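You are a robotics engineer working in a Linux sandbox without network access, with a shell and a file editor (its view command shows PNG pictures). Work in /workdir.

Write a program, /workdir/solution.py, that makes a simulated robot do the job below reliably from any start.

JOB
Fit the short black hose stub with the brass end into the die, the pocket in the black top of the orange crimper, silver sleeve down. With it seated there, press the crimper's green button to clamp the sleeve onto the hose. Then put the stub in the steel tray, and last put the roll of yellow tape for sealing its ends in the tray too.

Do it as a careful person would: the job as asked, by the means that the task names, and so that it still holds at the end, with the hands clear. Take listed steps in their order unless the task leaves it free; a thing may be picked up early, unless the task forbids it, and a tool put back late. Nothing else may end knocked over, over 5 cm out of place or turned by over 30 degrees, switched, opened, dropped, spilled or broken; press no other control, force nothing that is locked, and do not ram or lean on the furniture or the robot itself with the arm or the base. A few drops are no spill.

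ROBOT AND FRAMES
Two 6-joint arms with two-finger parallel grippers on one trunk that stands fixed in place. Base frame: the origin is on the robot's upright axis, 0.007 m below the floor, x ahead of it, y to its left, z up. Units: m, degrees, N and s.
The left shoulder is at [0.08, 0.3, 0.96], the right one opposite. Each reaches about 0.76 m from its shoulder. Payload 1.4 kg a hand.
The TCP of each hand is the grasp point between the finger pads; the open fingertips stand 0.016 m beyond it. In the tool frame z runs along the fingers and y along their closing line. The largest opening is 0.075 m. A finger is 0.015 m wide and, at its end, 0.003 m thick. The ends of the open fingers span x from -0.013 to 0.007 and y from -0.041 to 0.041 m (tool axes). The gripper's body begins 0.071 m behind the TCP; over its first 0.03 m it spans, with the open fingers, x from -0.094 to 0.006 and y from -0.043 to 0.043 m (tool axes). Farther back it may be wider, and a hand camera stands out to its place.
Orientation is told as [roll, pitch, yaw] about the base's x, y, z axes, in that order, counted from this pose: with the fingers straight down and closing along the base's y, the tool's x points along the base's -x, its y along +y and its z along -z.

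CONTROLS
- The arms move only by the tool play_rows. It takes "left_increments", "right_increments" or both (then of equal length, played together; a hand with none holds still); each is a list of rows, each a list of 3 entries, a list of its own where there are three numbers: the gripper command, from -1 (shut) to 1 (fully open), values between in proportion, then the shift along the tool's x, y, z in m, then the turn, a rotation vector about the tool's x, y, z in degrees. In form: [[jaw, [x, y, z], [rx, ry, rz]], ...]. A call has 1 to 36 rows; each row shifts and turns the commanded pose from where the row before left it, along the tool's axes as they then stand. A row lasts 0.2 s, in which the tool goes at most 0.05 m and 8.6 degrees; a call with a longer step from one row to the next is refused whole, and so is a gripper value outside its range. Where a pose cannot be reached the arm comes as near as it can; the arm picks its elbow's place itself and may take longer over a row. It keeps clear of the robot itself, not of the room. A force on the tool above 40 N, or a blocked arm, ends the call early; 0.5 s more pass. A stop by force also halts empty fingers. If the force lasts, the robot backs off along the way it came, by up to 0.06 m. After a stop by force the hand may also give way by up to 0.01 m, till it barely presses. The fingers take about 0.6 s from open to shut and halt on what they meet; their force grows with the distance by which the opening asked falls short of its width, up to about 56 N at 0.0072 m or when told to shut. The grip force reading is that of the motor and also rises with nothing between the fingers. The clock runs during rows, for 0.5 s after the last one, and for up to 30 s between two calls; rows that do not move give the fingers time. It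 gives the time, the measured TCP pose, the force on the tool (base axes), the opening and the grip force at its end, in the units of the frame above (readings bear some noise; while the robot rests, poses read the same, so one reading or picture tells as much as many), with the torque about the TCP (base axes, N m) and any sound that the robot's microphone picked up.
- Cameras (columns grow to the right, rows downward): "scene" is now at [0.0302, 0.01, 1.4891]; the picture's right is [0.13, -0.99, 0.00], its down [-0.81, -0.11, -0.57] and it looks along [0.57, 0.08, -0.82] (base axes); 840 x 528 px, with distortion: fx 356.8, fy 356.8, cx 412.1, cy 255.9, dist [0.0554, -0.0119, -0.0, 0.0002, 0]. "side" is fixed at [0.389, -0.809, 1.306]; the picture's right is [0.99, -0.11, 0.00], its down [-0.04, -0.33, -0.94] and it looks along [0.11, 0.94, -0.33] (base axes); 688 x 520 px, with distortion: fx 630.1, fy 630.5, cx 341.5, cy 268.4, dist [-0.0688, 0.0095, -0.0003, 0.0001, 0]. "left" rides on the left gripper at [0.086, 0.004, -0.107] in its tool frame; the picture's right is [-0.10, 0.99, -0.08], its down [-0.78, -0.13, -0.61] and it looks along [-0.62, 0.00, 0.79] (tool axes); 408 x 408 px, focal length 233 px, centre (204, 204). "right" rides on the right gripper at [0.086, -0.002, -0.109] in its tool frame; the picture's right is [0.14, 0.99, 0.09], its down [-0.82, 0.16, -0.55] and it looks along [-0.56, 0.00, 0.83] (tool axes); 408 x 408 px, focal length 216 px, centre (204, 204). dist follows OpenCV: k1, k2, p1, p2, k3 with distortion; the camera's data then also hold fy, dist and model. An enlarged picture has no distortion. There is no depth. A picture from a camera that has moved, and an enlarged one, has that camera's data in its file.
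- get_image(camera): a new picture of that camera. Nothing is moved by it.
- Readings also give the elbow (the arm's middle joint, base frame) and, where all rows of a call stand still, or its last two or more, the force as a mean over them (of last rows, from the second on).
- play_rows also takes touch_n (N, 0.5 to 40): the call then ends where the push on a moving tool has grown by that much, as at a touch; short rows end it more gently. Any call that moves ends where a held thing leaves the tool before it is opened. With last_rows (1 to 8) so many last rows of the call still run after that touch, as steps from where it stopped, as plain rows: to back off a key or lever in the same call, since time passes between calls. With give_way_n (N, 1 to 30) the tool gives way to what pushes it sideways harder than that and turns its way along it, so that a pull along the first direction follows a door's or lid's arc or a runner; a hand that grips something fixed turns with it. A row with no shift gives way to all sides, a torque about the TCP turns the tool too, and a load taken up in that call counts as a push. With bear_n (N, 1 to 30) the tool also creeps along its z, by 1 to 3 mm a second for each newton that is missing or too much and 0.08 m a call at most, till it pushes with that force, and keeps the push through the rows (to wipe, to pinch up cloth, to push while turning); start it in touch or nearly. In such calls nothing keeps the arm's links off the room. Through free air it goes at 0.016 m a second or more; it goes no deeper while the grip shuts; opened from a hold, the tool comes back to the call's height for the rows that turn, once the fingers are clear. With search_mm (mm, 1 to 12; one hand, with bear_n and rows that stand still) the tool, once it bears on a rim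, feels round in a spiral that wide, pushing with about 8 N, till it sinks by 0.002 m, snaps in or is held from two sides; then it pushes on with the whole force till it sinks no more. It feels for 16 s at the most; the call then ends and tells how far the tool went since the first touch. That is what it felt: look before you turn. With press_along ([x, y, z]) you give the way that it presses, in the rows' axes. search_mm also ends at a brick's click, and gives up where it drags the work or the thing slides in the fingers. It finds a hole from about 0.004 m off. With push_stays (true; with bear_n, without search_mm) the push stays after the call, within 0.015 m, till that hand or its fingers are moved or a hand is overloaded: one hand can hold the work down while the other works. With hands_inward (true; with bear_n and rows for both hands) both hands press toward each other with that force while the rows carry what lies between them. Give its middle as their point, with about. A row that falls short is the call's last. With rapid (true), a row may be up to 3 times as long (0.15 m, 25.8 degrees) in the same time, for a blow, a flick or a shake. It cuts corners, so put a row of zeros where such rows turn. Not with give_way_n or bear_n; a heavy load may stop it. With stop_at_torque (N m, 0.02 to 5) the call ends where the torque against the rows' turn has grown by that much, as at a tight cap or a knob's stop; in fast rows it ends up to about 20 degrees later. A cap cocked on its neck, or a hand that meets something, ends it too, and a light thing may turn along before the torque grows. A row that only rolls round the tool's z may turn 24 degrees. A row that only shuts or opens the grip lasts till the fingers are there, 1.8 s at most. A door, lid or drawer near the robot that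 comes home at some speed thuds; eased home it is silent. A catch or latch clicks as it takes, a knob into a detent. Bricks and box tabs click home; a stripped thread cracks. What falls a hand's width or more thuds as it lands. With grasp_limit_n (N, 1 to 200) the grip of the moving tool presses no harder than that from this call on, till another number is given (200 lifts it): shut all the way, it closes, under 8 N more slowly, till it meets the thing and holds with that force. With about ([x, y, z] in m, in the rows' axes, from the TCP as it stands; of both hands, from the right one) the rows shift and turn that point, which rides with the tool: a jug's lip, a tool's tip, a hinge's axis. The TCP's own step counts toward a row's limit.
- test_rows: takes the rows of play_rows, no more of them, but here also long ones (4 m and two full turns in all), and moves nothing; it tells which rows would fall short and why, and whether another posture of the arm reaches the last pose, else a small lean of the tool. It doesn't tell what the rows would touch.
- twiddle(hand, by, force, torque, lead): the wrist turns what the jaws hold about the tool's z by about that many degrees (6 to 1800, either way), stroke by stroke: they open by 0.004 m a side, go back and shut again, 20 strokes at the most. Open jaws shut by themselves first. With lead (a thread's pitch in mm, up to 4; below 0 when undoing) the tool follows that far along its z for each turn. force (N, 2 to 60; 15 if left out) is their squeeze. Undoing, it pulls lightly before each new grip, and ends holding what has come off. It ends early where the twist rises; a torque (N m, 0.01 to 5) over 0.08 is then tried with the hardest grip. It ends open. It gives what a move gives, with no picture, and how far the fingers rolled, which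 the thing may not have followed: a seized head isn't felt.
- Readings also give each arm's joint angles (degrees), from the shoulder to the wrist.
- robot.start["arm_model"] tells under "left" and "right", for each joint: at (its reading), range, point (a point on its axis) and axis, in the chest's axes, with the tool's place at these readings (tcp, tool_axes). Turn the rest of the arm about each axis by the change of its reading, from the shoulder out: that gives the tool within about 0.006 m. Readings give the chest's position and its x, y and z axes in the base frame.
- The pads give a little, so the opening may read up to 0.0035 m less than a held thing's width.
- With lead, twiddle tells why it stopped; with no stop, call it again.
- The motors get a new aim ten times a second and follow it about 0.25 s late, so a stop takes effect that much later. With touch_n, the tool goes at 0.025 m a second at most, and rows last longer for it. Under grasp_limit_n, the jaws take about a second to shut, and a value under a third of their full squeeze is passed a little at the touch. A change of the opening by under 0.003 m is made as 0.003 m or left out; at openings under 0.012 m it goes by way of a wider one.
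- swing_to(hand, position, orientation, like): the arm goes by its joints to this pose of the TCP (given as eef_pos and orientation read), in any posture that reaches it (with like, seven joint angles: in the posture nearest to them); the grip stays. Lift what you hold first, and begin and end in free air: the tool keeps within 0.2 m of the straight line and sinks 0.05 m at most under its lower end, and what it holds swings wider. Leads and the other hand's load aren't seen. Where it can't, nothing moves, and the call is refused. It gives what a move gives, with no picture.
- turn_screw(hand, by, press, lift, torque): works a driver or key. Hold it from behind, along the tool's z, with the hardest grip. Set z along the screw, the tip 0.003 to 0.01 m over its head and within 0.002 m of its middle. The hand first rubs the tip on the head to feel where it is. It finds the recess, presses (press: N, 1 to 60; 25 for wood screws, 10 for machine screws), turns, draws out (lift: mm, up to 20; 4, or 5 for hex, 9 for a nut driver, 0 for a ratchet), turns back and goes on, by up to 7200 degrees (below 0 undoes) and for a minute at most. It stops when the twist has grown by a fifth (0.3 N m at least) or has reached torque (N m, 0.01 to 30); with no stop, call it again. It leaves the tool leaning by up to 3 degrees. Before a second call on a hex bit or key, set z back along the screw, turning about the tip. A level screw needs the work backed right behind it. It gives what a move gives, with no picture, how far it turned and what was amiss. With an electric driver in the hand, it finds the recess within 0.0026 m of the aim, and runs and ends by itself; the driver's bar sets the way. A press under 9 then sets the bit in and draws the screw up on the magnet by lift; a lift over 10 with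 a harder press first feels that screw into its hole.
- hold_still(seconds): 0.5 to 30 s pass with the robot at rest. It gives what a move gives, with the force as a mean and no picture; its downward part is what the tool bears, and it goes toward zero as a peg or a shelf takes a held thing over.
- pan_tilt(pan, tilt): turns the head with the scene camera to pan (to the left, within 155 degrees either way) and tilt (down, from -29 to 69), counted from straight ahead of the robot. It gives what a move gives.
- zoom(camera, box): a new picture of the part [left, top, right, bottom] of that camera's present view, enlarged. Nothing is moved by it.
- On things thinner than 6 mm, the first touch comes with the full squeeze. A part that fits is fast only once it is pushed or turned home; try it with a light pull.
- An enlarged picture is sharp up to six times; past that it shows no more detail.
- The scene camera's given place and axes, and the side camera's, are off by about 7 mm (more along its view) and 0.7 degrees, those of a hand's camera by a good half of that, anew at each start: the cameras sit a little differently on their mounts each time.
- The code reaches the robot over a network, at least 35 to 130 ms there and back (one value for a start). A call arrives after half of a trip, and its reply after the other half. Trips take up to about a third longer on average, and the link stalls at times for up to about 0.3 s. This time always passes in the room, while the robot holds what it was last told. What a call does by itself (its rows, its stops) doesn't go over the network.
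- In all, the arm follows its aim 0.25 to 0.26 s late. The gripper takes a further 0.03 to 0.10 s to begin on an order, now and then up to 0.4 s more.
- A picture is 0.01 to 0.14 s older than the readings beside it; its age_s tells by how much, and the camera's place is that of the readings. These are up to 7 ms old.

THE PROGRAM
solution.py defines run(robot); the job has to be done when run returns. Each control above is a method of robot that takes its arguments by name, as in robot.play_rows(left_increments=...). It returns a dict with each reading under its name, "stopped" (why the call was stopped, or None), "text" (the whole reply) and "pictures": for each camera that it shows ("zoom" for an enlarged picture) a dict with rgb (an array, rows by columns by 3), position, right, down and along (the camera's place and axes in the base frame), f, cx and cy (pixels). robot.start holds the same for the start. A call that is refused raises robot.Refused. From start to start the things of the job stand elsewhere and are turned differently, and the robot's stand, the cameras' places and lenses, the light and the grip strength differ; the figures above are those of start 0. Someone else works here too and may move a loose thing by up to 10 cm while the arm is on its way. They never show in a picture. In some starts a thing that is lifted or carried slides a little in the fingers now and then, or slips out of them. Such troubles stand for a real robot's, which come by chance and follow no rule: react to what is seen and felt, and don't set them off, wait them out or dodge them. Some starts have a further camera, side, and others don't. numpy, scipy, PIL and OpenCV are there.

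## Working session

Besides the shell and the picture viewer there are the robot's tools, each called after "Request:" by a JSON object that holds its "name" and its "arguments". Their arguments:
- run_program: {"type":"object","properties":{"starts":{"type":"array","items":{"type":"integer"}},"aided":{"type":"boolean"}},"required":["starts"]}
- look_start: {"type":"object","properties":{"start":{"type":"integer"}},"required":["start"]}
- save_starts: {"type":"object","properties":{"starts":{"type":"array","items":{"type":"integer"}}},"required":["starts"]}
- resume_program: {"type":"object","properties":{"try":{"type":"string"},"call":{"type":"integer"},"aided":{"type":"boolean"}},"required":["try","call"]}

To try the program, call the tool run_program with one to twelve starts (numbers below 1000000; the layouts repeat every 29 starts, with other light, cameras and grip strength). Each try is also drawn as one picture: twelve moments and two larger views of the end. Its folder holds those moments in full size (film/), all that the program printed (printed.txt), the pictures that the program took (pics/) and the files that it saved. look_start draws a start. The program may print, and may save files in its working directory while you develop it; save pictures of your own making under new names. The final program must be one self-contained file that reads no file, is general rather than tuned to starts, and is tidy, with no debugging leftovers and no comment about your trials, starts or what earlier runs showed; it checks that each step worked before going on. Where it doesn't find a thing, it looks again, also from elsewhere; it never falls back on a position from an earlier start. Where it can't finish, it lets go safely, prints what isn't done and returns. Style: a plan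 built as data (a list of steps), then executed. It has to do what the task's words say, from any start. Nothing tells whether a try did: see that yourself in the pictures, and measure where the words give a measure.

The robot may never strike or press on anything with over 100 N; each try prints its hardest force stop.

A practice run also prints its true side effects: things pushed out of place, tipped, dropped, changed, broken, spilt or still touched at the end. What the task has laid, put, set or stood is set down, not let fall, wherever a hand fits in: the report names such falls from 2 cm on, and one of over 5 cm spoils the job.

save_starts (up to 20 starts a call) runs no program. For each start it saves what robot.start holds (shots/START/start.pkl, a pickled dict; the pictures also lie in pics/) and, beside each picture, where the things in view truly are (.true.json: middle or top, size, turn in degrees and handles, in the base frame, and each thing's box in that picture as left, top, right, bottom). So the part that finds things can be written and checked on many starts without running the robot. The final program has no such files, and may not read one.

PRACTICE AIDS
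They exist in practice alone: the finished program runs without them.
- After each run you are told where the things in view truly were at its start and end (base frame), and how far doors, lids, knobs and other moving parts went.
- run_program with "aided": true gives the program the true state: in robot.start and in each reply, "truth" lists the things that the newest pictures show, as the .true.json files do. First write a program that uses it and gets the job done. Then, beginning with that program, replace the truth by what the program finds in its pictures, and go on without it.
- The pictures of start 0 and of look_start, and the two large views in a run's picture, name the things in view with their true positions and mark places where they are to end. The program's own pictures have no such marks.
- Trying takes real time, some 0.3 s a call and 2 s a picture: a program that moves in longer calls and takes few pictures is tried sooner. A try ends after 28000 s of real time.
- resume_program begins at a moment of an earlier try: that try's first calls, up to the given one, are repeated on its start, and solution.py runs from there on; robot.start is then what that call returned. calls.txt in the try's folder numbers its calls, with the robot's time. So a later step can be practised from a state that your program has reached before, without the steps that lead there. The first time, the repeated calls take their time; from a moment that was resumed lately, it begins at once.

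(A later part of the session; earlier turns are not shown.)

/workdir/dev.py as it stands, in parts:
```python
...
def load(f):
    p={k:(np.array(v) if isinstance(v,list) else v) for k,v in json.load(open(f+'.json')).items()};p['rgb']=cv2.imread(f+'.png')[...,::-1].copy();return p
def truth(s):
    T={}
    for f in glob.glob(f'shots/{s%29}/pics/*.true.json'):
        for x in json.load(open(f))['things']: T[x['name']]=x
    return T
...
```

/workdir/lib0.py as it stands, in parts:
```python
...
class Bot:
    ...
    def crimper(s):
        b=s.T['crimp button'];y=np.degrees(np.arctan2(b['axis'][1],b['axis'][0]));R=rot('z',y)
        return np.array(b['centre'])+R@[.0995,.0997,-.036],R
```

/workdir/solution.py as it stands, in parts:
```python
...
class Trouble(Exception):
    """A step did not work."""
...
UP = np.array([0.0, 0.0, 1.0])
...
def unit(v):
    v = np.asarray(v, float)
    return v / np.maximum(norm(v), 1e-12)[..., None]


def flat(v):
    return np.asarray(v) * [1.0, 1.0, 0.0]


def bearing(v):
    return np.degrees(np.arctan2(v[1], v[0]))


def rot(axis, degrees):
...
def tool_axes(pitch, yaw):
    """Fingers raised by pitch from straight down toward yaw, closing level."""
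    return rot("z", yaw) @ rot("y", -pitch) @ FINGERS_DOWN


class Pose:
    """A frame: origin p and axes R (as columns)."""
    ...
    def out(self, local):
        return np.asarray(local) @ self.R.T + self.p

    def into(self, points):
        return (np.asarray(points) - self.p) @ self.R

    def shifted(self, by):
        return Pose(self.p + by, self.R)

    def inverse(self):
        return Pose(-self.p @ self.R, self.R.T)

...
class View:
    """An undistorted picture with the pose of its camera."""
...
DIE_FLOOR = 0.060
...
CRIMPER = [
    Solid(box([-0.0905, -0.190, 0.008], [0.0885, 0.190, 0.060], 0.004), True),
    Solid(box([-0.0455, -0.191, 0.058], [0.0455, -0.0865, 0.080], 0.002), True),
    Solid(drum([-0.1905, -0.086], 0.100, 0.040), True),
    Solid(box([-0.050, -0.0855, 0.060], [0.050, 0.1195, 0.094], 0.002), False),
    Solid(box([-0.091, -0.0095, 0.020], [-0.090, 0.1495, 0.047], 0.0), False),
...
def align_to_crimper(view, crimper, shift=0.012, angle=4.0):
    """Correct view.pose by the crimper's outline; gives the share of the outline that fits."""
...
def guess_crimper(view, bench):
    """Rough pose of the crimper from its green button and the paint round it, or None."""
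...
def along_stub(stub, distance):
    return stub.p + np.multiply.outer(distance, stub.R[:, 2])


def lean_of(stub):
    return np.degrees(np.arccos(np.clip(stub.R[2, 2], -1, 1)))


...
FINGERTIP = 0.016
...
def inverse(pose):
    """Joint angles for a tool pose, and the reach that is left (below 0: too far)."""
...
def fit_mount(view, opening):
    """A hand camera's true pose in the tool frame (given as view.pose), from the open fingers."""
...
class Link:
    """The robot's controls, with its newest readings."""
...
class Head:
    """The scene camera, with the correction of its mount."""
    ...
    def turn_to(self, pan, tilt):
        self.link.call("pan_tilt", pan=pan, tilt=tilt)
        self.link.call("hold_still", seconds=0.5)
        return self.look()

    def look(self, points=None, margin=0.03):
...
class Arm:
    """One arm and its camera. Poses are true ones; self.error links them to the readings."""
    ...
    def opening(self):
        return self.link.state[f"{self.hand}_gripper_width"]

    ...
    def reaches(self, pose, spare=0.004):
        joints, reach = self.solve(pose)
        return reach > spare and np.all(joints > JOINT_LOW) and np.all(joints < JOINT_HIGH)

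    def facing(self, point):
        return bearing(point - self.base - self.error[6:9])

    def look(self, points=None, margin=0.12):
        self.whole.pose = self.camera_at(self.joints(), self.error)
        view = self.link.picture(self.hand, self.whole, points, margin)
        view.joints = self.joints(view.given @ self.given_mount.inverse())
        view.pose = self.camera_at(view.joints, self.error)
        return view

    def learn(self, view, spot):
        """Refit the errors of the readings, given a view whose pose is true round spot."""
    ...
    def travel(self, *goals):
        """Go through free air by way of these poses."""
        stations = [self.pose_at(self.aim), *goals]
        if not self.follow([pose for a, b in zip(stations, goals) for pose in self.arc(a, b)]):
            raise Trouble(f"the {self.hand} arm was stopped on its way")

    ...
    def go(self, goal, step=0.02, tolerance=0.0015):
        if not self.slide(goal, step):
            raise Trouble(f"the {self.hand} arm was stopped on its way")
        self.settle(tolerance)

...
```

```bash
cd /workdir && cat src/f_arm.py src/g_robot.py; cat dev.py; cat mont.py; cat e4.py
```

```text
# ---------------------------------------------------------------- kinematics

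UPPER_ARM = 0.264
FOREARM = np.array([0.245, 0.0, 0.060])
SHOULDER_LINK = np.array([0.020, 0.0, 0.0])
WRIST_LINK = np.array([0.074, 0.0, 0.0])
TOOL_LINK = np.array([0.044, 0.0, 0.1663])
JOINT_LOW = np.array([-140, -80, 17, -86, -86, -115])
JOINT_HIGH = np.array([140, 112, 166, 86, 86, 115])
FULL_OPENING = 0.075
FINGERTIP = 0.016
FINGER_OUTLINE = np.array([
    [-0.0295, 0.0002, -0.020], [-0.0226, 0.0002, -0.008], [-0.0143, 0.0002, 0.004],
    [-0.0046, 0.0002, 0.014], [0.007, 0.0002, 0.014], [0.007, 0.0026, 0.014],
    [0.007, 0.0058, -0.004], [0.007, 0.0078, -0.014], [0.007, 0.0146, -0.030]])


def forward(q):
    """Tool pose for six joint angles, from the arm's upright axis at shoulder height."""
    R = rot("z", q[0])
    p = R @ SHOULDER_LINK
    for angle, link in ((q[1], UP * UPPER_ARM), (q[2] - 90, FOREARM), (q[3], WRIST_LINK)):
        R = R @ rot("y", angle)
        p = p + R @ link
    R = R @ rot("z", q[4]) @ rot("x", q[5]) @ rot("y", 90)
    return Pose(p + R @ TOOL_LINK, R)


def inverse(pose):
    """Joint angles for a tool pose, and the reach that is left (below 0: too far)."""
    wrist = pose.out(-TOOL_LINK)
    swing = bearing(wrist)
    wrist, fingers = rot("z", -swing) @ wrist, rot("z", -swing) @ pose.R[:, 2]
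    dip = np.degrees(np.arctan2(-fingers[2], fingers[0]))
    aside = np.degrees(np.arcsin(np.clip(fingers[1], -1, 1)))
    out, _, up = wrist - rot("y", dip) @ WRIST_LINK - SHOULDER_LINK
    span, lower = np.hypot(out, up), norm(FOREARM)
    bend = np.arccos(np.clip((span ** 2 - UPPER_ARM ** 2 - lower ** 2) / (2 * UPPER_ARM * lower), -1, 0.995))
    lift = np.degrees(np.arctan2(out, up) - np.arctan2(lower * np.sin(bend), UPPER_ARM + lower * np.cos(bend)))
    elbow = np.degrees(bend + np.arctan2(FOREARM[2], FOREARM[0]))
    rest = (rot("z", swing) @ rot("y", dip) @ rot("z", aside)).T @ pose.R @ rot("y", -90)
    roll = np.degrees(np.arctan2(rest[2, 1], rest[1, 1]))
    return np.array([swing, lift, elbow, dip - lift - elbow + 90, aside, roll]), UPPER_ARM + lower - span


def fit_mount(view, opening):
    """A hand camera's true pose in the tool frame (given as view.pose), from the open fingers."""
    corners = FINGER_OUTLINE + [0, opening / 2, 0]
    points, ways = [], []
    for side in (1, -1):
        for a, b in zip(corners * [1, side, 1], corners[1:] * [1, side, 1]):
            count = 2 + int(norm(b - a) / 0.004)
            points += [a + (b - a) * (k + 0.5) / count for k in range(count)]
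            ways += [(b - a) * side] * count
    points = np.array(points)
    outward = unit(np.cross(ways, points - view.pose.p))

    def score(x, width):
        strength, lighter = view.contrast(points - (x @ view.pose.R.T)[:, None], outward, width)
        return (strength * np.where(lighter, 1, -0.3)).mean(1)

    shift, value = search(score, np.array([0.0035, 0.0035, 0.005]), 0.002, 0.0004, pull=0.001)
    return view.pose.shifted(view.pose.R @ shift), value


# --------------------------------------------------------------------- robot

JOINT_FRICTION = np.array([0.15, 0.45, 0.45, 0.4, 0.3, 0.2])
ERROR_SPREAD = np.array([0.7, 0.8, 0.8, 3.5, 2.5, 3.5, 0.03, 0.03, 0.03, 0.3, 0.3, 0.3])


class Link:
    """The robot's controls, with its newest readings."""

    def __init__(self, robot):
        self.robot, self.state = robot, robot.start

    def call(self, control, **arguments):
        try:
            reply = getattr(self.robot, control)(**arguments)
        except self.robot.Refused as refusal:
            raise Trouble(f"{control} was refused: {refusal}") from None
        if "left_eef_pos" in reply:
            self.state = reply
        return reply

    def picture(self, camera, whole, points, margin):
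        """A new picture; given points, enlarged round them as they lie in the view whole."""
        if points is None:
            return View(self.call("get_image", camera=camera)["pictures"][camera])
        pixels = np.clip(whole.pixels(np.reshape(points, (-1, 3))), 0, whole.size)
        low, high = pixels.min(0), pixels.max(0)
        size = whole.size * np.clip(((high - low + 2 * margin * whole.f) / whole.size).max(), 1 / 6, 1)
        corner = np.clip((low + high - size) / 2, 0, whole.size - size)
        part = [int(v) for v in np.r_[corner, corner + size]]
        return View(self.call("zoom", camera=camera, box=part)["pictures"]["zoom"])


class Head:
    """The scene camera, with the correction of its mount."""

    def __init__(self, link):
        self.link = link
        self.correction = Pose(np.zeros(3), np.eye(3))
        self.whole = View(link.robot.start["pictures"]["scene"])

    def turn_to(self, pan, tilt):
        self.link.call("pan_tilt", pan=pan, tilt=tilt)
        self.link.call("hold_still", seconds=0.5)
        return self.look()

    def look(self, points=None, margin=0.03):
        self.whole.pose = self.whole.given @ self.correction
        view = self.link.picture("scene", self.whole, points, margin)
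        view.pose = view.given @ self.correction
        if points is None:
            self.whole = view
        return view


class Arm:
    """One arm and its camera. Poses are true ones; self.error links them to the readings."""

    def __init__(self, link, hand):
        start = link.robot.start
        self.link, self.hand = link, hand
        self.base = flat(start["arm_model"][hand]["point"][0]) + start["chest position"]
        self.side = np.sign(self.base[1])
        self.error = np.zeros(12)    # joint offsets, shift of the base, turn of the camera
        self.command = self.reading()
        self.aim = self.joints()
        self.sag, self.heading = np.zeros(6), np.zeros(6)
        self.jaw = 1.0
        self.whole = View(start["pictures"][hand])
        self.mount = self.given_mount = self.reading().inverse() @ self.whole.given
        self.sightings = []

    def reading(self):
        angles = Rotation.from_euler("xyz", self.link.state[f"{self.hand}_orientation"], degrees=True)
        return Pose(self.link.state[f"{self.hand}_eef_pos"], angles.as_matrix() @ FINGERS_DOWN)

    def opening(self):
        return self.link.state[f"{self.hand}_gripper_width"]

    def joints(self, reading=None):
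        return inverse((reading or self.reading()).shifted(-self.base))[0]

    def pose_at(self, joints, error=None):
        error = self.error if error is None else error
        return forward(joints + error[:6]).shifted(self.base + error[6:9])

    def camera_at(self, joints, error):
        return self.pose_at(joints, error) @ Pose(np.zeros(3), turn(error[9:])) @ self.mount

    def pose(self):
        return self.pose_at(self.joints())

    def solve(self, pose):
        joints, reach = inverse(pose.shifted(-self.base - self.error[6:9]))
        return joints - self.error[:6], reach

    def reaches(self, pose, spare=0.004):
        joints, reach = self.solve(pose)
        return reach > spare and np.all(joints > JOINT_LOW) and np.all(joints < JOINT_HIGH)

    def facing(self, point):
        return bearing(point - self.base - self.error[6:9])

    def look(self, points=None, margin=0.12):
        self.whole.pose = self.camera_at(self.joints(), self.error)
        view = self.link.picture(self.hand, self.whole, points, margin)
        view.joints = self.joints(view.given @ self.given_mount.inverse())
        view.pose = self.camera_at(view.joints, self.error)
        return view

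    def learn(self, view, spot):
        """Refit the errors of the readings, given a view whose pose is true round spot."""
        self.sightings.append((view.joints, view.pose, spot))
        rest = self.joints(Pose(self.base + [0.28, 0, -0.06], FINGERS_DOWN))

        def misses(error):
            parts = [error / ERROR_SPREAD, (self.pose_at(rest, error).p - self.pose_at(rest, 0 * error).p) / 0.007]
            for joints, true, point in self.sightings:
                camera = self.camera_at(joints, error)
                parts += [(camera.into(point) - true.into(point)) / 0.0015, turn_vector(camera.R @ true.R.T) / 0.4]
            return np.concatenate(parts)

        self.error = least_squares(misses, self.error, x_scale=ERROR_SPREAD, loss="soft_l1", f_scale=2.5).x

    def send(self, poses, **options):
        """Play commanded poses as rows; False where the robot stopped or fell short."""
        rows, ends = [], []
        for start, end in zip([self.command] + poses, poses):
            twist = turn_vector(start.R.T @ end.R)
            count = 1 + int(max(norm(end.p - start.p) / 0.049, norm(twist) / 8.5))
            for k in range(count):
                shift = (end.p - start.p) / count
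                rows.append([self.jaw, (shift @ start.R @ turn(twist * k / count)).tolist(), (twist / count).tolist()])
                ends.append(Pose(start.p + shift * (k + 1), start.R @ turn(twist * (k + 1) / count)))
        for k in range(0, len(rows), 36):
            reply = self.link.call("play_rows", **{f"{self.hand}_increments": rows[k:k + 36]}, **options)
            self.command = ends[k:k + 36][-1]
            if reply["stopped"] or "out of reach" in reply["text"]:
                self.command, self.aim = self.reading(), self.joints()
                self.sag, self.heading = np.zeros(6), np.zeros(6)
                return False
        return True

    def follow(self, path, **options):
        """Pass through true poses, leading each joint by its friction and its sag."""
        poses = []
        for pose in path:
            joints = np.clip(self.solve(pose)[0], JOINT_LOW, JOINT_HIGH)
            self.heading = np.clip(self.heading + (joints - self.aim) / 0.15, -1, 1)
            self.aim = joints
            led = np.clip(joints + self.sag + JOINT_FRICTION * self.heading, JOINT_LOW - 1, JOINT_HIGH + 1)
            poses.append(forward(np.maximum(led, [-180, -180, 19, -180, -180, -180])).shifted(self.base))
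        return self.send(poses + poses[-1:], **options)

    def slide(self, goal, step=0.02, **options):
        """Go in a straight line."""
        start = self.pose_at(self.aim)
        twist = turn_vector(start.R.T @ goal.R)
        count = 1 + int(max(norm(goal.p - start.p) / step, norm(twist) / 6))
        return self.follow([Pose(start.p + (goal.p - start.p) * t, start.R @ turn(twist * t))
                            for t in np.arange(1, count + 1) / count], **options)

    def arc(self, start, goal):
        """Poses along an eased arc round the arm's upright axis."""
        def terms(pose):
            q = self.solve(pose)[0] + self.error[:6]
            out = pose.p - self.base
            return np.array([bearing(out), norm(out[:2]), out[2], q[0], q[1] + q[2] + q[3], q[4], q[5]])

        a, b = terms(start), terms(goal)
        count = 2 + int(max(norm(goal.p - start.p) / 0.035, np.abs(b - a)[3:].sum() / 9,
                            norm(turn_vector(start.R.T @ goal.R)) / 6))
        path = []
        for t in np.arange(1, count + 1) / count:
            way, out, up, swing, dip, aside, roll = a + (b - a) * (t - 0.05 * np.sin(2 * np.pi * t))
            path.append(Pose(self.base + rot("z", way) @ [out, 0, up], forward([swing, 0, 0, dip, aside, roll]).R))
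        return path

    def travel(self, *goals):
        """Go through free air by way of these poses."""
        stations = [self.pose_at(self.aim), *goals]
        if not self.follow([pose for a, b in zip(stations, goals) for pose in self.arc(a, b)]):
            raise Trouble(f"the {self.hand} arm was stopped on its way")

    def settle(self, tolerance=0.0015, rounds=4):
        """Work off what the soft joints still lack to the pose that was aimed at."""
        goal = self.pose_at(self.aim)
        for _ in range(rounds):
            now = self.pose()
            if norm(goal.p - now.p) < tolerance and norm(turn_vector(goal.R @ now.R.T)) < 600 * tolerance:
                break
            miss = self.aim - self.joints()
            if self.aim[2] < 32:    # nearly stretched: the elbow hardly moves the hand
                miss += np.array([0, 0.49, -1, 0.51, 0, 0]) * (miss[2] - np.clip(miss[2], -0.7, 0.7))
            self.heading = np.clip(self.heading + miss / 0.3, -1, 1)
            self.sag = np.clip(self.sag + 0.8 * miss, -4, 4)
            self.follow([goal])

    def go(self, goal, step=0.02, tolerance=0.0015):
        if not self.slide(goal, step):
            raise Trouble(f"the {self.hand} arm was stopped on its way")
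        self.settle(tolerance)

    def grip(self, opening, force=200):
        """Set the fingers and wait till they rest; gives their opening."""
        self.jaw = float(np.clip(2 * opening / FULL_OPENING - 1, -1, 1))
        for k in range(4):
            before = self.opening()
            self.send([self.command], grasp_limit_n=force)
            if abs(self.opening() - opening) < 0.001 or (k and abs(self.opening() - before) < 0.0007):
                break
        return self.opening()

import glob,pickle,json,sys,time
for _f in sorted(glob.glob('/workdir/src/*.py')): exec(compile(open(_f).read(),_f,'exec'))
from mont import mont
np.set_printoptions(precision=4,suppress=True,linewidth=170)
def load(f):
    p={k:(np.array(v) if isinstance(v,list) else v) for k,v in json.load(open(f+'.json')).items()};p['rgb']=cv2.imread(f+'.png')[...,::-1].copy();return p
def truth(s):
    T={}
    for f in glob.glob(f'shots/{s%29}/pics/*.true.json'):
        for x in json.load(open(f))['things']: T[x['name']]=x
    return T
def true_crimper(s):
    T=truth(s);b=T['crimp button'];y=bearing(b['axis'])
    if 'crimper jaw' in T: y=(y+bearing(np.array(T['crimper jaw']['centre'])-b['centre'])-bearing([.0995,.0653]))/2
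    R=rot('z',y);return Pose(np.array(b['centre'])+R@[.0995,.0997,-.036],R)
def logs(r): return pickle.load(open(sorted(glob.glob(f'runs/{r:03d}_*/log.pkl'))[-1],'rb'))
def bgr(v): return np.ascontiguousarray(v.rgb[...,::-1].astype(np.uint8))
def dots(im,px,c=(0,255,0),r=1):
    for p in np.reshape(px,(-1,2)):
        if np.all(np.abs(p)<5000): cv2.circle(im,(int(round(p[0]*8)),int(round(p[1]*8))),int(r*8),c,-1,cv2.LINE_AA,3)
    return im
def readpose(st,h): return Pose(st[h+'_eef_pos'],Rotation.from_euler('xyz',st[h+'_orientation'],degrees=True).as_matrix()@FINGERS_DOWN)
def alllogs(r):
    for f in sorted(glob.glob(f'runs/{r:03d}_*/log.pkl')): yield int(f.split('start')[1].split('/')[0].split('_')[0]),pickle.load(open(f,'rb'))
import sys,cv2,numpy as np
def mont(files,cols,out,scale=1.0,labels=None):
    ims=[cv2.imread(f) if isinstance(f,str) else f for f in files]
    ims=[cv2.resize(i,None,fx=scale,fy=scale,interpolation=cv2.INTER_AREA if scale<1 else cv2.INTER_CUBIC) for i in ims]
    h=max(i.shape[0] for i in ims);w=max(i.shape[1] for i in ims)
    rows=(len(ims)+cols-1)//cols
    M=np.zeros((rows*h,cols*w,3),np.uint8)
    for k,i in enumerate(ims):
        r,c=divmod(k,cols);M[r*h:r*h+i.shape[0],c*w:c*w+i.shape[1]]=i
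        lab=labels[k] if labels else (files[k][-28:] if isinstance(files[k],str) else str(k))
        cv2.putText(M,str(lab),(c*w+3,r*h+14),0,0.45,(0,255,255),1)
    cv2.imwrite(out,M)
if __name__=='__main__':
    mont(sys.argv[4:],int(sys.argv[2]),sys.argv[1],float(sys.argv[3]))
def run(robot):
    global JOINT_FRICTION
    np.set_printoptions(precision=1,suppress=True,linewidth=170)
    link=Link(robot);a=Arm(link,'right');F=JOINT_FRICTION
    a.travel(Pose([.35,-.35,1.12],tool_axes(60,0)),Pose([.55,-.3,1.15],tool_axes(80,0)))
    for k in (0,.7,1.3):
        JOINT_FRICTION=F*k;rng=np.random.default_rng(0);E=[]
        for i in range(10):
            g=Pose([.58,-.3,1.15]+rng.normal(size=3)*[.04,.03,.02],tool_axes(80,0)) if i%2==0 else g.shifted(rng.normal(size=3)*.003)
            a.slide(g);e=[norm(a.pose().p-g.p)]
            for r in range(3): a.settle(.001,1);e.append(norm(a.pose().p-g.p))
            E.append(e)
        E=np.array(E)*1e3;print(k,E[::2].mean(0),E[1::2].mean(0),E.max(0),a.sag)
    t=link.state['time_s'];print(a.grip(0),link.state['time_s']-t,a.grip(.03),link.state['time_s']-t,a.grip(.075),link.state['time_s']-t)
```

View /workdir/start0/pics/000_scene.png

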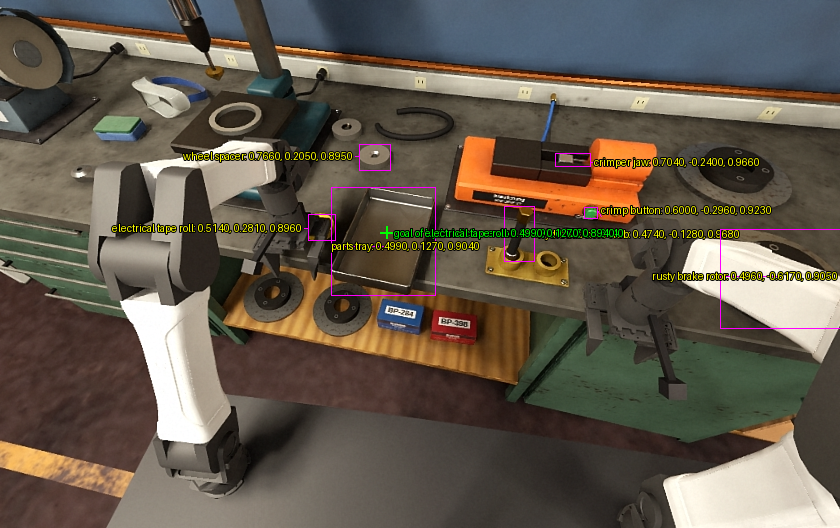

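```bash
cd /workdir && cat e3.py e2.py; ls runs runs/005_start1 runs/005_start1/pics; python3 -c "
import json
d=json.load(open('shots/0/pics/000_scene.true.json'))
for x in d['things']: print(x)
print({k:v for k,v in d.items() if k!='things'})"; nproc
```

```text
def run(robot):
    b=Bot(robot);h='right';show=b.show;b.show=lambda h:None
    import builtins;pr=builtins.print;builtins.print=lambda *a:None if a and a[0]=='  ik' else pr(*a)
    try:
        b.joint(h,[.3,-.38,1.1],tool(40,-20));b.joint('left',[.25,.45,1.1],tool(40,40))
        robot.pan_tilt(pan=-10,tilt=42);b.sc=b.img('scene');O,C=b.crimper()
        W=lambda p:O+np.array(p)@C.T
        body=W([[x,y,z] for x in(-.085,.085) for y in(-.19,.19) for z in(0,.06)]+[[0,-.19,.145],[0,-.087,.145]])
        st=np.array(b.T['hydraulic hose stub']['centre'])
        b.joint(h,[.4,-.3,1.15],tool(80,0));p,R=b.pose(h);b.zoomon(h,[p+R@[.007,y,z] for y in(-.045,.045) for z in(.016,-.03)],.08,'fingers')
        d=st-BASE[h];yaw=np.degrees(np.arctan2(d[1],d[0]));R=tool(90,yaw)
        b.joint(h,st+[0,0,.1]-R[:,2]*.07,R);b.line(h,st+[0,0,.025]-R[:,2]*.05,R)
        b.zoomon(h,[st+[0,0,.075],st-[0,0,.05]],.2,'stub')
        b.line(h,st+[0,0,.025],R,step=.01);b.zoomon(h,[st+[0,0,.075],st-[0,0,.05]],.2,'stub');b.grip(h,-1);show(h)
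        b.line(h,st+[0,0,.12],R,step=.02);show(h);p,R=b.pose(h)
        b.zoomon(h,[p+[0,0,.05],p-[0,0,.08]],.2,'held');b.img('scene')
        rng=np.random.default_rng(0);n=0
        while n<36:
            p=rng.uniform([.35,-.35,1.14],[.78,0.0,1.24]);d=p-BASE[h]
            R=tool(rng.uniform(25,100),np.degrees(np.arctan2(d[1],d[0]))+rng.uniform(-25,25),rng.choice([0,0,-80,80]))
            q,m=ik(h,p,R)
            if m<.002 or abs(q[3])>80: continue
            n+=1;b.joint(h,p,R);r=b.play(h,[b.cmd[h]]);b.log.append(dict(tag='pose',truth=r['truth'],cmd=(p,R),state={k:v for k,v in r.items() if k not in('pictures','text')}))
            if r['right_gripper_width']<.008: show(h);break
        show(h)
    finally: b.save()
def run(robot):
    b=Bot(robot);h='right';b.show=lambda h:None
    try:
        b.joint(h,[.3,-.38,1.1],tool(40,-20));b.joint('left',[.3,.35,1.1],tool(40,10))
        robot.pan_tilt(pan=8,tilt=48);b.sc=b.img('scene');O,C=b.crimper()
        W=lambda p:O+np.array(p)@C.T
        body=W([[x,y,z] for x in(-.085,.085) for y in(-.19,.19) for z in(0,.06)]+[[0,-.19,.145],[0,-.087,.145]])
        b.zoomon('scene',body,.03,'crimper')
        st=np.array(b.T['hydraulic hose stub']['centre'])
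        b.zoomon('scene',[st+[0,0,.075],st-[0,0,.075]],.05,'stub')
        if 'side' in robot.start['pictures']:
            try: b.zoomon('side',body,.03,'crimper')
            except robot.Refused: pass
        def fing(h,tag):
            p,R=b.pose(h);b.zoomon(h,[p+R@[.007,y,z] for y in(-.045,.045) for z in(.016,-.03)],.08,tag)
        for p,R in [(W([-.27,.25,.24]),tool(35,-35,20)),(W([-.2,.2,.24]),tool(50,-50,10))]:
            b.joint('left',p,R);b.zoomon('left',body,.1,'crimper')
        b.joint('left',[.4,.2,1.15],tool(80,-10));fing('left','fingers');b.grip('left',0);fing('left','fingers');b.grip('left',1)
        for p,R in [(W([-.33,-.1,.22]),tool(35,0,0)),(W([-.25,-.1,.22]),tool(45,20,0)),(W([-.22,-.1,.24]),tool(60,10,80)),(W([-.25,-.12,.2]),tool(60,0,0)),(W([-.19,-.12,.09]),tool(45,0,0))]:
            b.joint(h,p,R);b.zoomon(h,body,.1,'crimper')
        b.joint(h,[.4,-.3,1.15],tool(80,0));fing(h,'fingers');b.grip(h,0);fing(h,'fingers');b.grip(h,1)
        d=st-BASE[h];yaw=np.degrees(np.arctan2(d[1],d[0]));R=tool(90,yaw)
        b.joint(h,st+[0,0,.1]-R[:,2]*.07,R);b.line(h,st+[0,0,.03]-R[:,2]*.05,R)
        b.zoomon(h,[st+[0,0,.075],st-[0,0,.05]],.2,'stub');b.img(h,'stub');b.zoomon('scene',[st+[0,0,.075],st-[0,0,.075]],.1,'stub')
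    finally: b.save()
runs:
002_start11
004_start2
005_start1
005_start10
005_start13
005_start2
005_start3
005_start7
006_start13
006_start2
006_start7
007_start1
007_start6

runs/005_start1:
calls.txt
film
film.png
log.pkl
pics
printed.txt
solution.py

runs/005_start1/pics:
000_left.json
000_left.png
000_right.json
000_right.png
000_scene.json
000_scene.png
000_side.json
000_side.png
004_scene.json
004_scene.png
005_zoom.json
005_zoom.png
006_zoom.json
006_zoom.png
007_zoom.json
007_zoom.png
009_zoom.json
009_zoom.png
011_zoom.json
011_zoom.png
014_zoom.json
014_zoom.png
016_zoom.json
016_zoom.png
019_zoom.json
019_zoom.png
022_zoom.json
022_zoom.png
024_zoom.json
024_zoom.png
027_zoom.json
027_zoom.png
029_zoom.json
029_zoom.png
031_zoom.json
031_zoom.png
033_zoom.json
033_zoom.png
038_zoom.json
038_zoom.png
039_right.json
039_right.png
040_zoom.json
040_zoom.png
{'name': 'hydraulic hose stub', 'centre': [0.474, -0.128, 0.968], 'size': [0.024, 0.024, 0.15], 'yaw': -103.0, 'tilt': 0, 'foot_top_z': [0.893, 1.043], 'box': [504, 206, 534, 261]}
{'name': 'crimp button', 'centre': [0.6, -0.296, 0.923], 'handles': [[0.595, -0.296, 0.923]], 'moves': 'slides', 'axis': [1.0, -0.08, 0.0], 'now': -0.0, 'shut_open': [0.0, 0.004], 'box': [584, 207, 597, 218]}
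{'name': 'parts tray', 'centre': [0.499, 0.127, 0.904], 'size': [0.24, 0.16, 0.035], 'yaw': -7.0, 'tilt': 0, 'foot_top_z': [0.887, 0.922], 'box': [331, 187, 435, 295]}
{'name': 'electrical tape roll', 'centre': [0.514, 0.281, 0.896], 'size': [0.066, 0.066, 0.019], 'yaw': 26.0, 'tilt': 0, 'foot_top_z': [0.887, 0.906], 'box': [308, 214, 335, 240]}
{'name': 'rusty brake rotor', 'centre': [0.496, -0.617, 0.905], 'size': [0.23, 0.23, 0.036], 'yaw': 88.0, 'tilt': 0, 'foot_top_z': [0.887, 0.923], 'box': [720, 229, 841, 328]}
{'name': 'wheel spacer', 'centre': [0.766, 0.205, 0.895], 'size': [0.08, 0.08, 0.016], 'yaw': 37.0, 'tilt': 0, 'foot_top_z': [0.887, 0.903], 'box': [359, 144, 390, 170]}
{'name': 'crimper jaw', 'centre': [0.704, -0.24, 0.966], 'moves': 'slides', 'axis': [0.08, 1.0, 0.0], 'now': 0.0, 'shut_open': [0.0, 0.018], 'box': [555, 153, 590, 166]}
{'time_s': 0.0}
2
```

```bash
cd /workdir && cat > src/h_job.py <<'EOF'


# ----------------------------------------------------------------------- job

USUAL_BENCH_HEIGHT = 0.88
HEAD_AIMS = [(8, 48), (-15, 44), (30, 46), (8, 36)]


class Job:
    """The robot and what it knows of the bench."""

    def __init__(self, robot):
        self.link = Link(robot)
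        self.head = Head(self.link)
        self.left, self.right = self.arms = Arm(self.link, "left"), Arm(self.link, "right")
        self.crimper = None

    def crimper_corners(self):
        return self.crimper.out(np.vstack([part.corners for part in CRIMPER]))

    def beside_crimper(self, arm, point, pitch, yaw):
        """A pose given in the crimper's frame, drawn toward the arm till it is in reach."""
        pose = self.crimper @ Pose(point, tool_axes(pitch, yaw))
        for _ in range(40):
            if arm.reaches(pose, 0.02):
                return pose
            pose = pose.shifted(0.01 * unit(flat(arm.base - pose.p)))
        raise Trouble(f"the {arm.hand} arm cannot come near the crimper")


def round_arm(arm, outward, reach, height, pitch):
    """A pose that points away from the arm's base, swung outward from straight ahead."""
    yaw = outward * arm.side
    return Pose(arm.base + rot("z", yaw) @ [reach, 0, height], tool_axes(pitch, yaw))


def parked(arm):
    return round_arm(arm, 45, 0.28, 0.16, 45)


def check_hand_cameras(job):
    for arm in job.arms:
        now = arm.pose()
        raised = Pose([min(now.p[0], 0.3), now.p[1], max(now.p[2], 1.0)], now.R)
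        arm.travel(raised)
        best = 0.3
        for outward, pitch in ((0, 80), (-20, 95), (0, 60)):
            arm.travel(round_arm(arm, outward, 0.32, 0.2, pitch))
            tips = [[0.007, y, z] for y in (-0.045, 0.045) for z in (FINGERTIP, -0.03)]
            view = arm.look(arm.pose().out(tips), 0.08)
            view.pose = arm.given_mount
            mount, fit = fit_mount(view, arm.opening())
            if fit > best:
                arm.mount, best = mount, fit
            if best > 0.5:
                break
        arm.travel(parked(arm))


def find_crimper(job):
    for aim in HEAD_AIMS:
        view = job.head.turn_to(*aim)
        job.crimper = guess_crimper(view, USUAL_BENCH_HEIGHT)
        if job.crimper is None:
            continue
        view = job.head.look(job.crimper_corners(), 0.06)
        view.pose = view.given
        if align_to_crimper(view, job.crimper, 0.06, 5.0) < 0.55:
            continue
        seen = view.given @ view.pose.inverse() @ job.crimper
        level = Pose(seen.p, rot("z", bearing(seen.R[:, 0])))
        job.head.correction = view.given.inverse() @ level @ job.crimper.inverse() @ view.pose
        job.crimper = level
        return
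    raise Trouble("the crimper is not to be seen")


SIGHTING_POSES = {
    "right": [((-0.33, -0.10, 0.24), 35, 0), ((-0.25, -0.14, 0.24), 65, 0), ((-0.30, -0.20, 0.26), 50, 20)],
    "left": [((-0.29, 0.25, 0.24), 35, -35), ((-0.20, 0.24, 0.25), 55, -50), ((-0.28, 0.30, 0.28), 45, -45)],
}


def calibrate_arms(job):
    for arm in job.arms:
        for place in SIGHTING_POSES[arm.hand]:
            if len(arm.sightings) >= 2:
                break
            arm.travel(job.beside_crimper(arm, *place))
            view = arm.look(job.crimper_corners(), 0.12)
            if align_to_crimper(view, job.crimper, 0.02, 5.0) > 0.55:
                arm.learn(view, job.crimper.out([0, 0, DIE_FLOOR]))
        arm.travel(parked(arm))
        if not arm.sightings:
            raise Trouble(f"the {arm.hand} hand's camera does not make out the crimper")
EOF
cat > devwrap.py <<'EOF'


# ======================= development wrapper (not part of the final program)
import pickle, time as _time, traceback as _tb
np.set_printoptions(precision=1, suppress=True, linewidth=200)
class D:
    log=[]; n=0; truth={}; job=None; cases=[]; robot=None
def _strip(r): return {k:v for k,v in r.items() if k!='pictures'}
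_call=Link.call
def _logcall(self,control,**a):
    try: r=_call(self,control,**a)
    except Trouble as e: print('REFUSED',e); raise
    D.n+=1
    for p in (r.get('pictures') or {}).values(): p['number']=D.n
    for t in r.get('truth') or []: D.truth[t['name']]=t
    D.log.append((D.n,control,a,_strip(r)))
    tx=r.get('text','')
    if r.get('stopped') or 'out of reach' in tx: print(f'   !! call {D.n} {control}:',r.get('stopped'),tx.split('time_s')[0][:300].replace('\n',' '))
    for line in tx.split('\n'):
        if 'sound' in line.lower() or 'heard' in line.lower(): print(f'   ~~ call {D.n}',line[:200])
    return r
Link.call=_logcall
_vinit=View.__init__
def _vi(self,p): _vinit(self,p); self.number=p.get('number',0)
View.__init__=_vi
_jinit=Job.__init__
def _ji(self,robot):
    _jinit(self,robot); D.job=self
    for t in robot.start.get('truth') or []: D.truth[t['name']]=t
    D.first=dict(D.truth)
Job.__init__=_ji
def _tc():
    T=D.first if 'crimp button' in D.first else D.truth
    if 'crimp button' not in T: return None
    if 'crimp button' not in D.first: D.first=dict(D.truth)
    b=T['crimp button'];y=bearing(b['axis'])
    if 'crimper jaw' in T: y=(y+bearing(np.array(T['crimper jaw']['centre'])-b['centre'])-bearing([.0995,.0653]))/2
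    R=rot('z',y);return Pose(np.array(b['centre'])+R@[.0995,.0997,-.036],R)
def W(name):
    c=_tc()
    if c is None or name not in D.truth or D.job.crimper is None: return np.full(3,np.nan)
    return D.job.crimper.out(c.into(D.truth[name]['centre']))
def _pack(x):
    if isinstance(x,View): return ('view',x.number,x.pose.p,x.pose.R)
    if isinstance(x,Pose): return ('pose',x.p,x.R)
    if isinstance(x,(list,tuple)): return [_pack(y) for y in x]
    return x
def _wrap(name,report):
    if name not in globals(): return
    f=globals()[name]
    def g(*a,**k):
        before=_pack(a);t=_time.process_time();r=f(*a,**k);t=_time.process_time()-t
        D.cases.append(dict(name=name,args=before,kw=k,result=_pack(r),n=D.n,crimper=_pack(D.job.crimper),truth={n:(W(n),dict(D.truth[n])) for n in D.truth}))
        print(f'   [{D.n}] {name} {t:.1f}s',report(r,*a));return r
    globals()[name]=g
STUB,TRAY,TAPE='hydraulic hose stub','parts tray','electrical tape roll'
def _rs(r,*a):
    if r is None: return None
    s=r[0] if isinstance(r,tuple) else r
    if s is None: return r
    return f"score {np.round(r[1],2).tolist() if isinstance(r,tuple) else ''} foot {D.job.crimper.into(s.p)*1e3} lean {lean_of(s):.1f} (true {D.truth.get(STUB,{}).get('tilt')}) err {(along_stub(s,.075)-W(STUB))*1e3}"
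def _rt(name):
    def f(r,*a):
        if r is None or r[0] is None: return r
        p=r[0].p if isinstance(r[0],Pose) else r[0]
        return f"score {np.round(r[1],2)} at {p*1e3} err {(p-W(name))*1e3}"+(f" yaw {bearing(r[0].R[:,0]):.0f}/{D.truth.get(name,{}).get('yaw')}" if isinstance(r[0],Pose) else '')
    return f
_wrap('fit_mount',lambda r,v,o:f'{r[1]:.2f} {(r[0].p-v.pose.p)*1e3}')
_wrap('align_to_crimper',lambda r,*a:f'{r:.2f}')
_wrap('fit_stub',_rs);_wrap('find_stub',_rs)
for _n in('find_tray','fit_tray'): _wrap(_n,_rt(TRAY))
for _n in('find_tape','fit_tape'): _wrap(_n,_rt(TAPE))
_run=run
def run(robot):
    D.robot=robot
    try: _run(robot)
    finally:
        pickle.dump(dict(log=D.log,cases=D.cases,start=_strip(robot.start)),open('dev.pkl','wb'))
        print('calls',D.n,'time',D.job.link.state['time_s'])
EOF
cat > e5.py <<'EOF'

def snap(*a): return 0
def run(robot):
    _wrap('snap',lambda *a:'')
    job=Job(robot)
    check_hand_cameras(job);find_crimper(job)
    snap('whole',job.head.look())
    area=job.crimper.out([[x,y,0] for x in(-.35,.1) for y in(.1,.85)])
    snap('area',job.head.look(area))
    tr=W(TRAY);tp=W(TAPE)
    snap('tray',job.head.look(tr+[[x,y,0] for x in(-.16,.16) for y in(-.16,.16)]))
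    snap('tape',job.head.look(tp+[[x,y,0] for x in(-.12,.12) for y in(-.12,.12)]))
    calibrate_arms(job)
    for a in job.arms: print(a.hand,a.error[:6],a.error[6:9]*1e3)
    a=job.left
    for pitch in range(10,60,5):
        g=Pose(tp+[0,0,.012],tool_axes(pitch,a.facing(tp)));h=g.shifted(-g.R[:,2]*.04+UP*.04)
        if a.reaches(g) and a.reaches(h): break
    print('pitch',pitch)
    a.travel(Pose(h.p+UP*.1-flat(g.R[:,2])*.1,tool_axes(max(pitch,30),a.facing(tp))));a.go(h)
    snap('hand',a.look());snap('handzoom',a.look(tp+[[x,y,0] for x in(-.04,.04) for y in(-.04,.04)]))
    snap('hover',job.head.look(tp+[[x,y,0] for x in(-.12,.12) for y in(-.12,.12)]))
EOF
cat > mk.sh <<'EOF'
#!/bin/sh
cd /workdir; cat src/*.py $1 devwrap.py > solution.py && python3 -m py_compile solution.py && wc -l solution.py
EOF
chmod +x mk.sh; ./mk.sh e5.py
```

```text
931 solution.py
```

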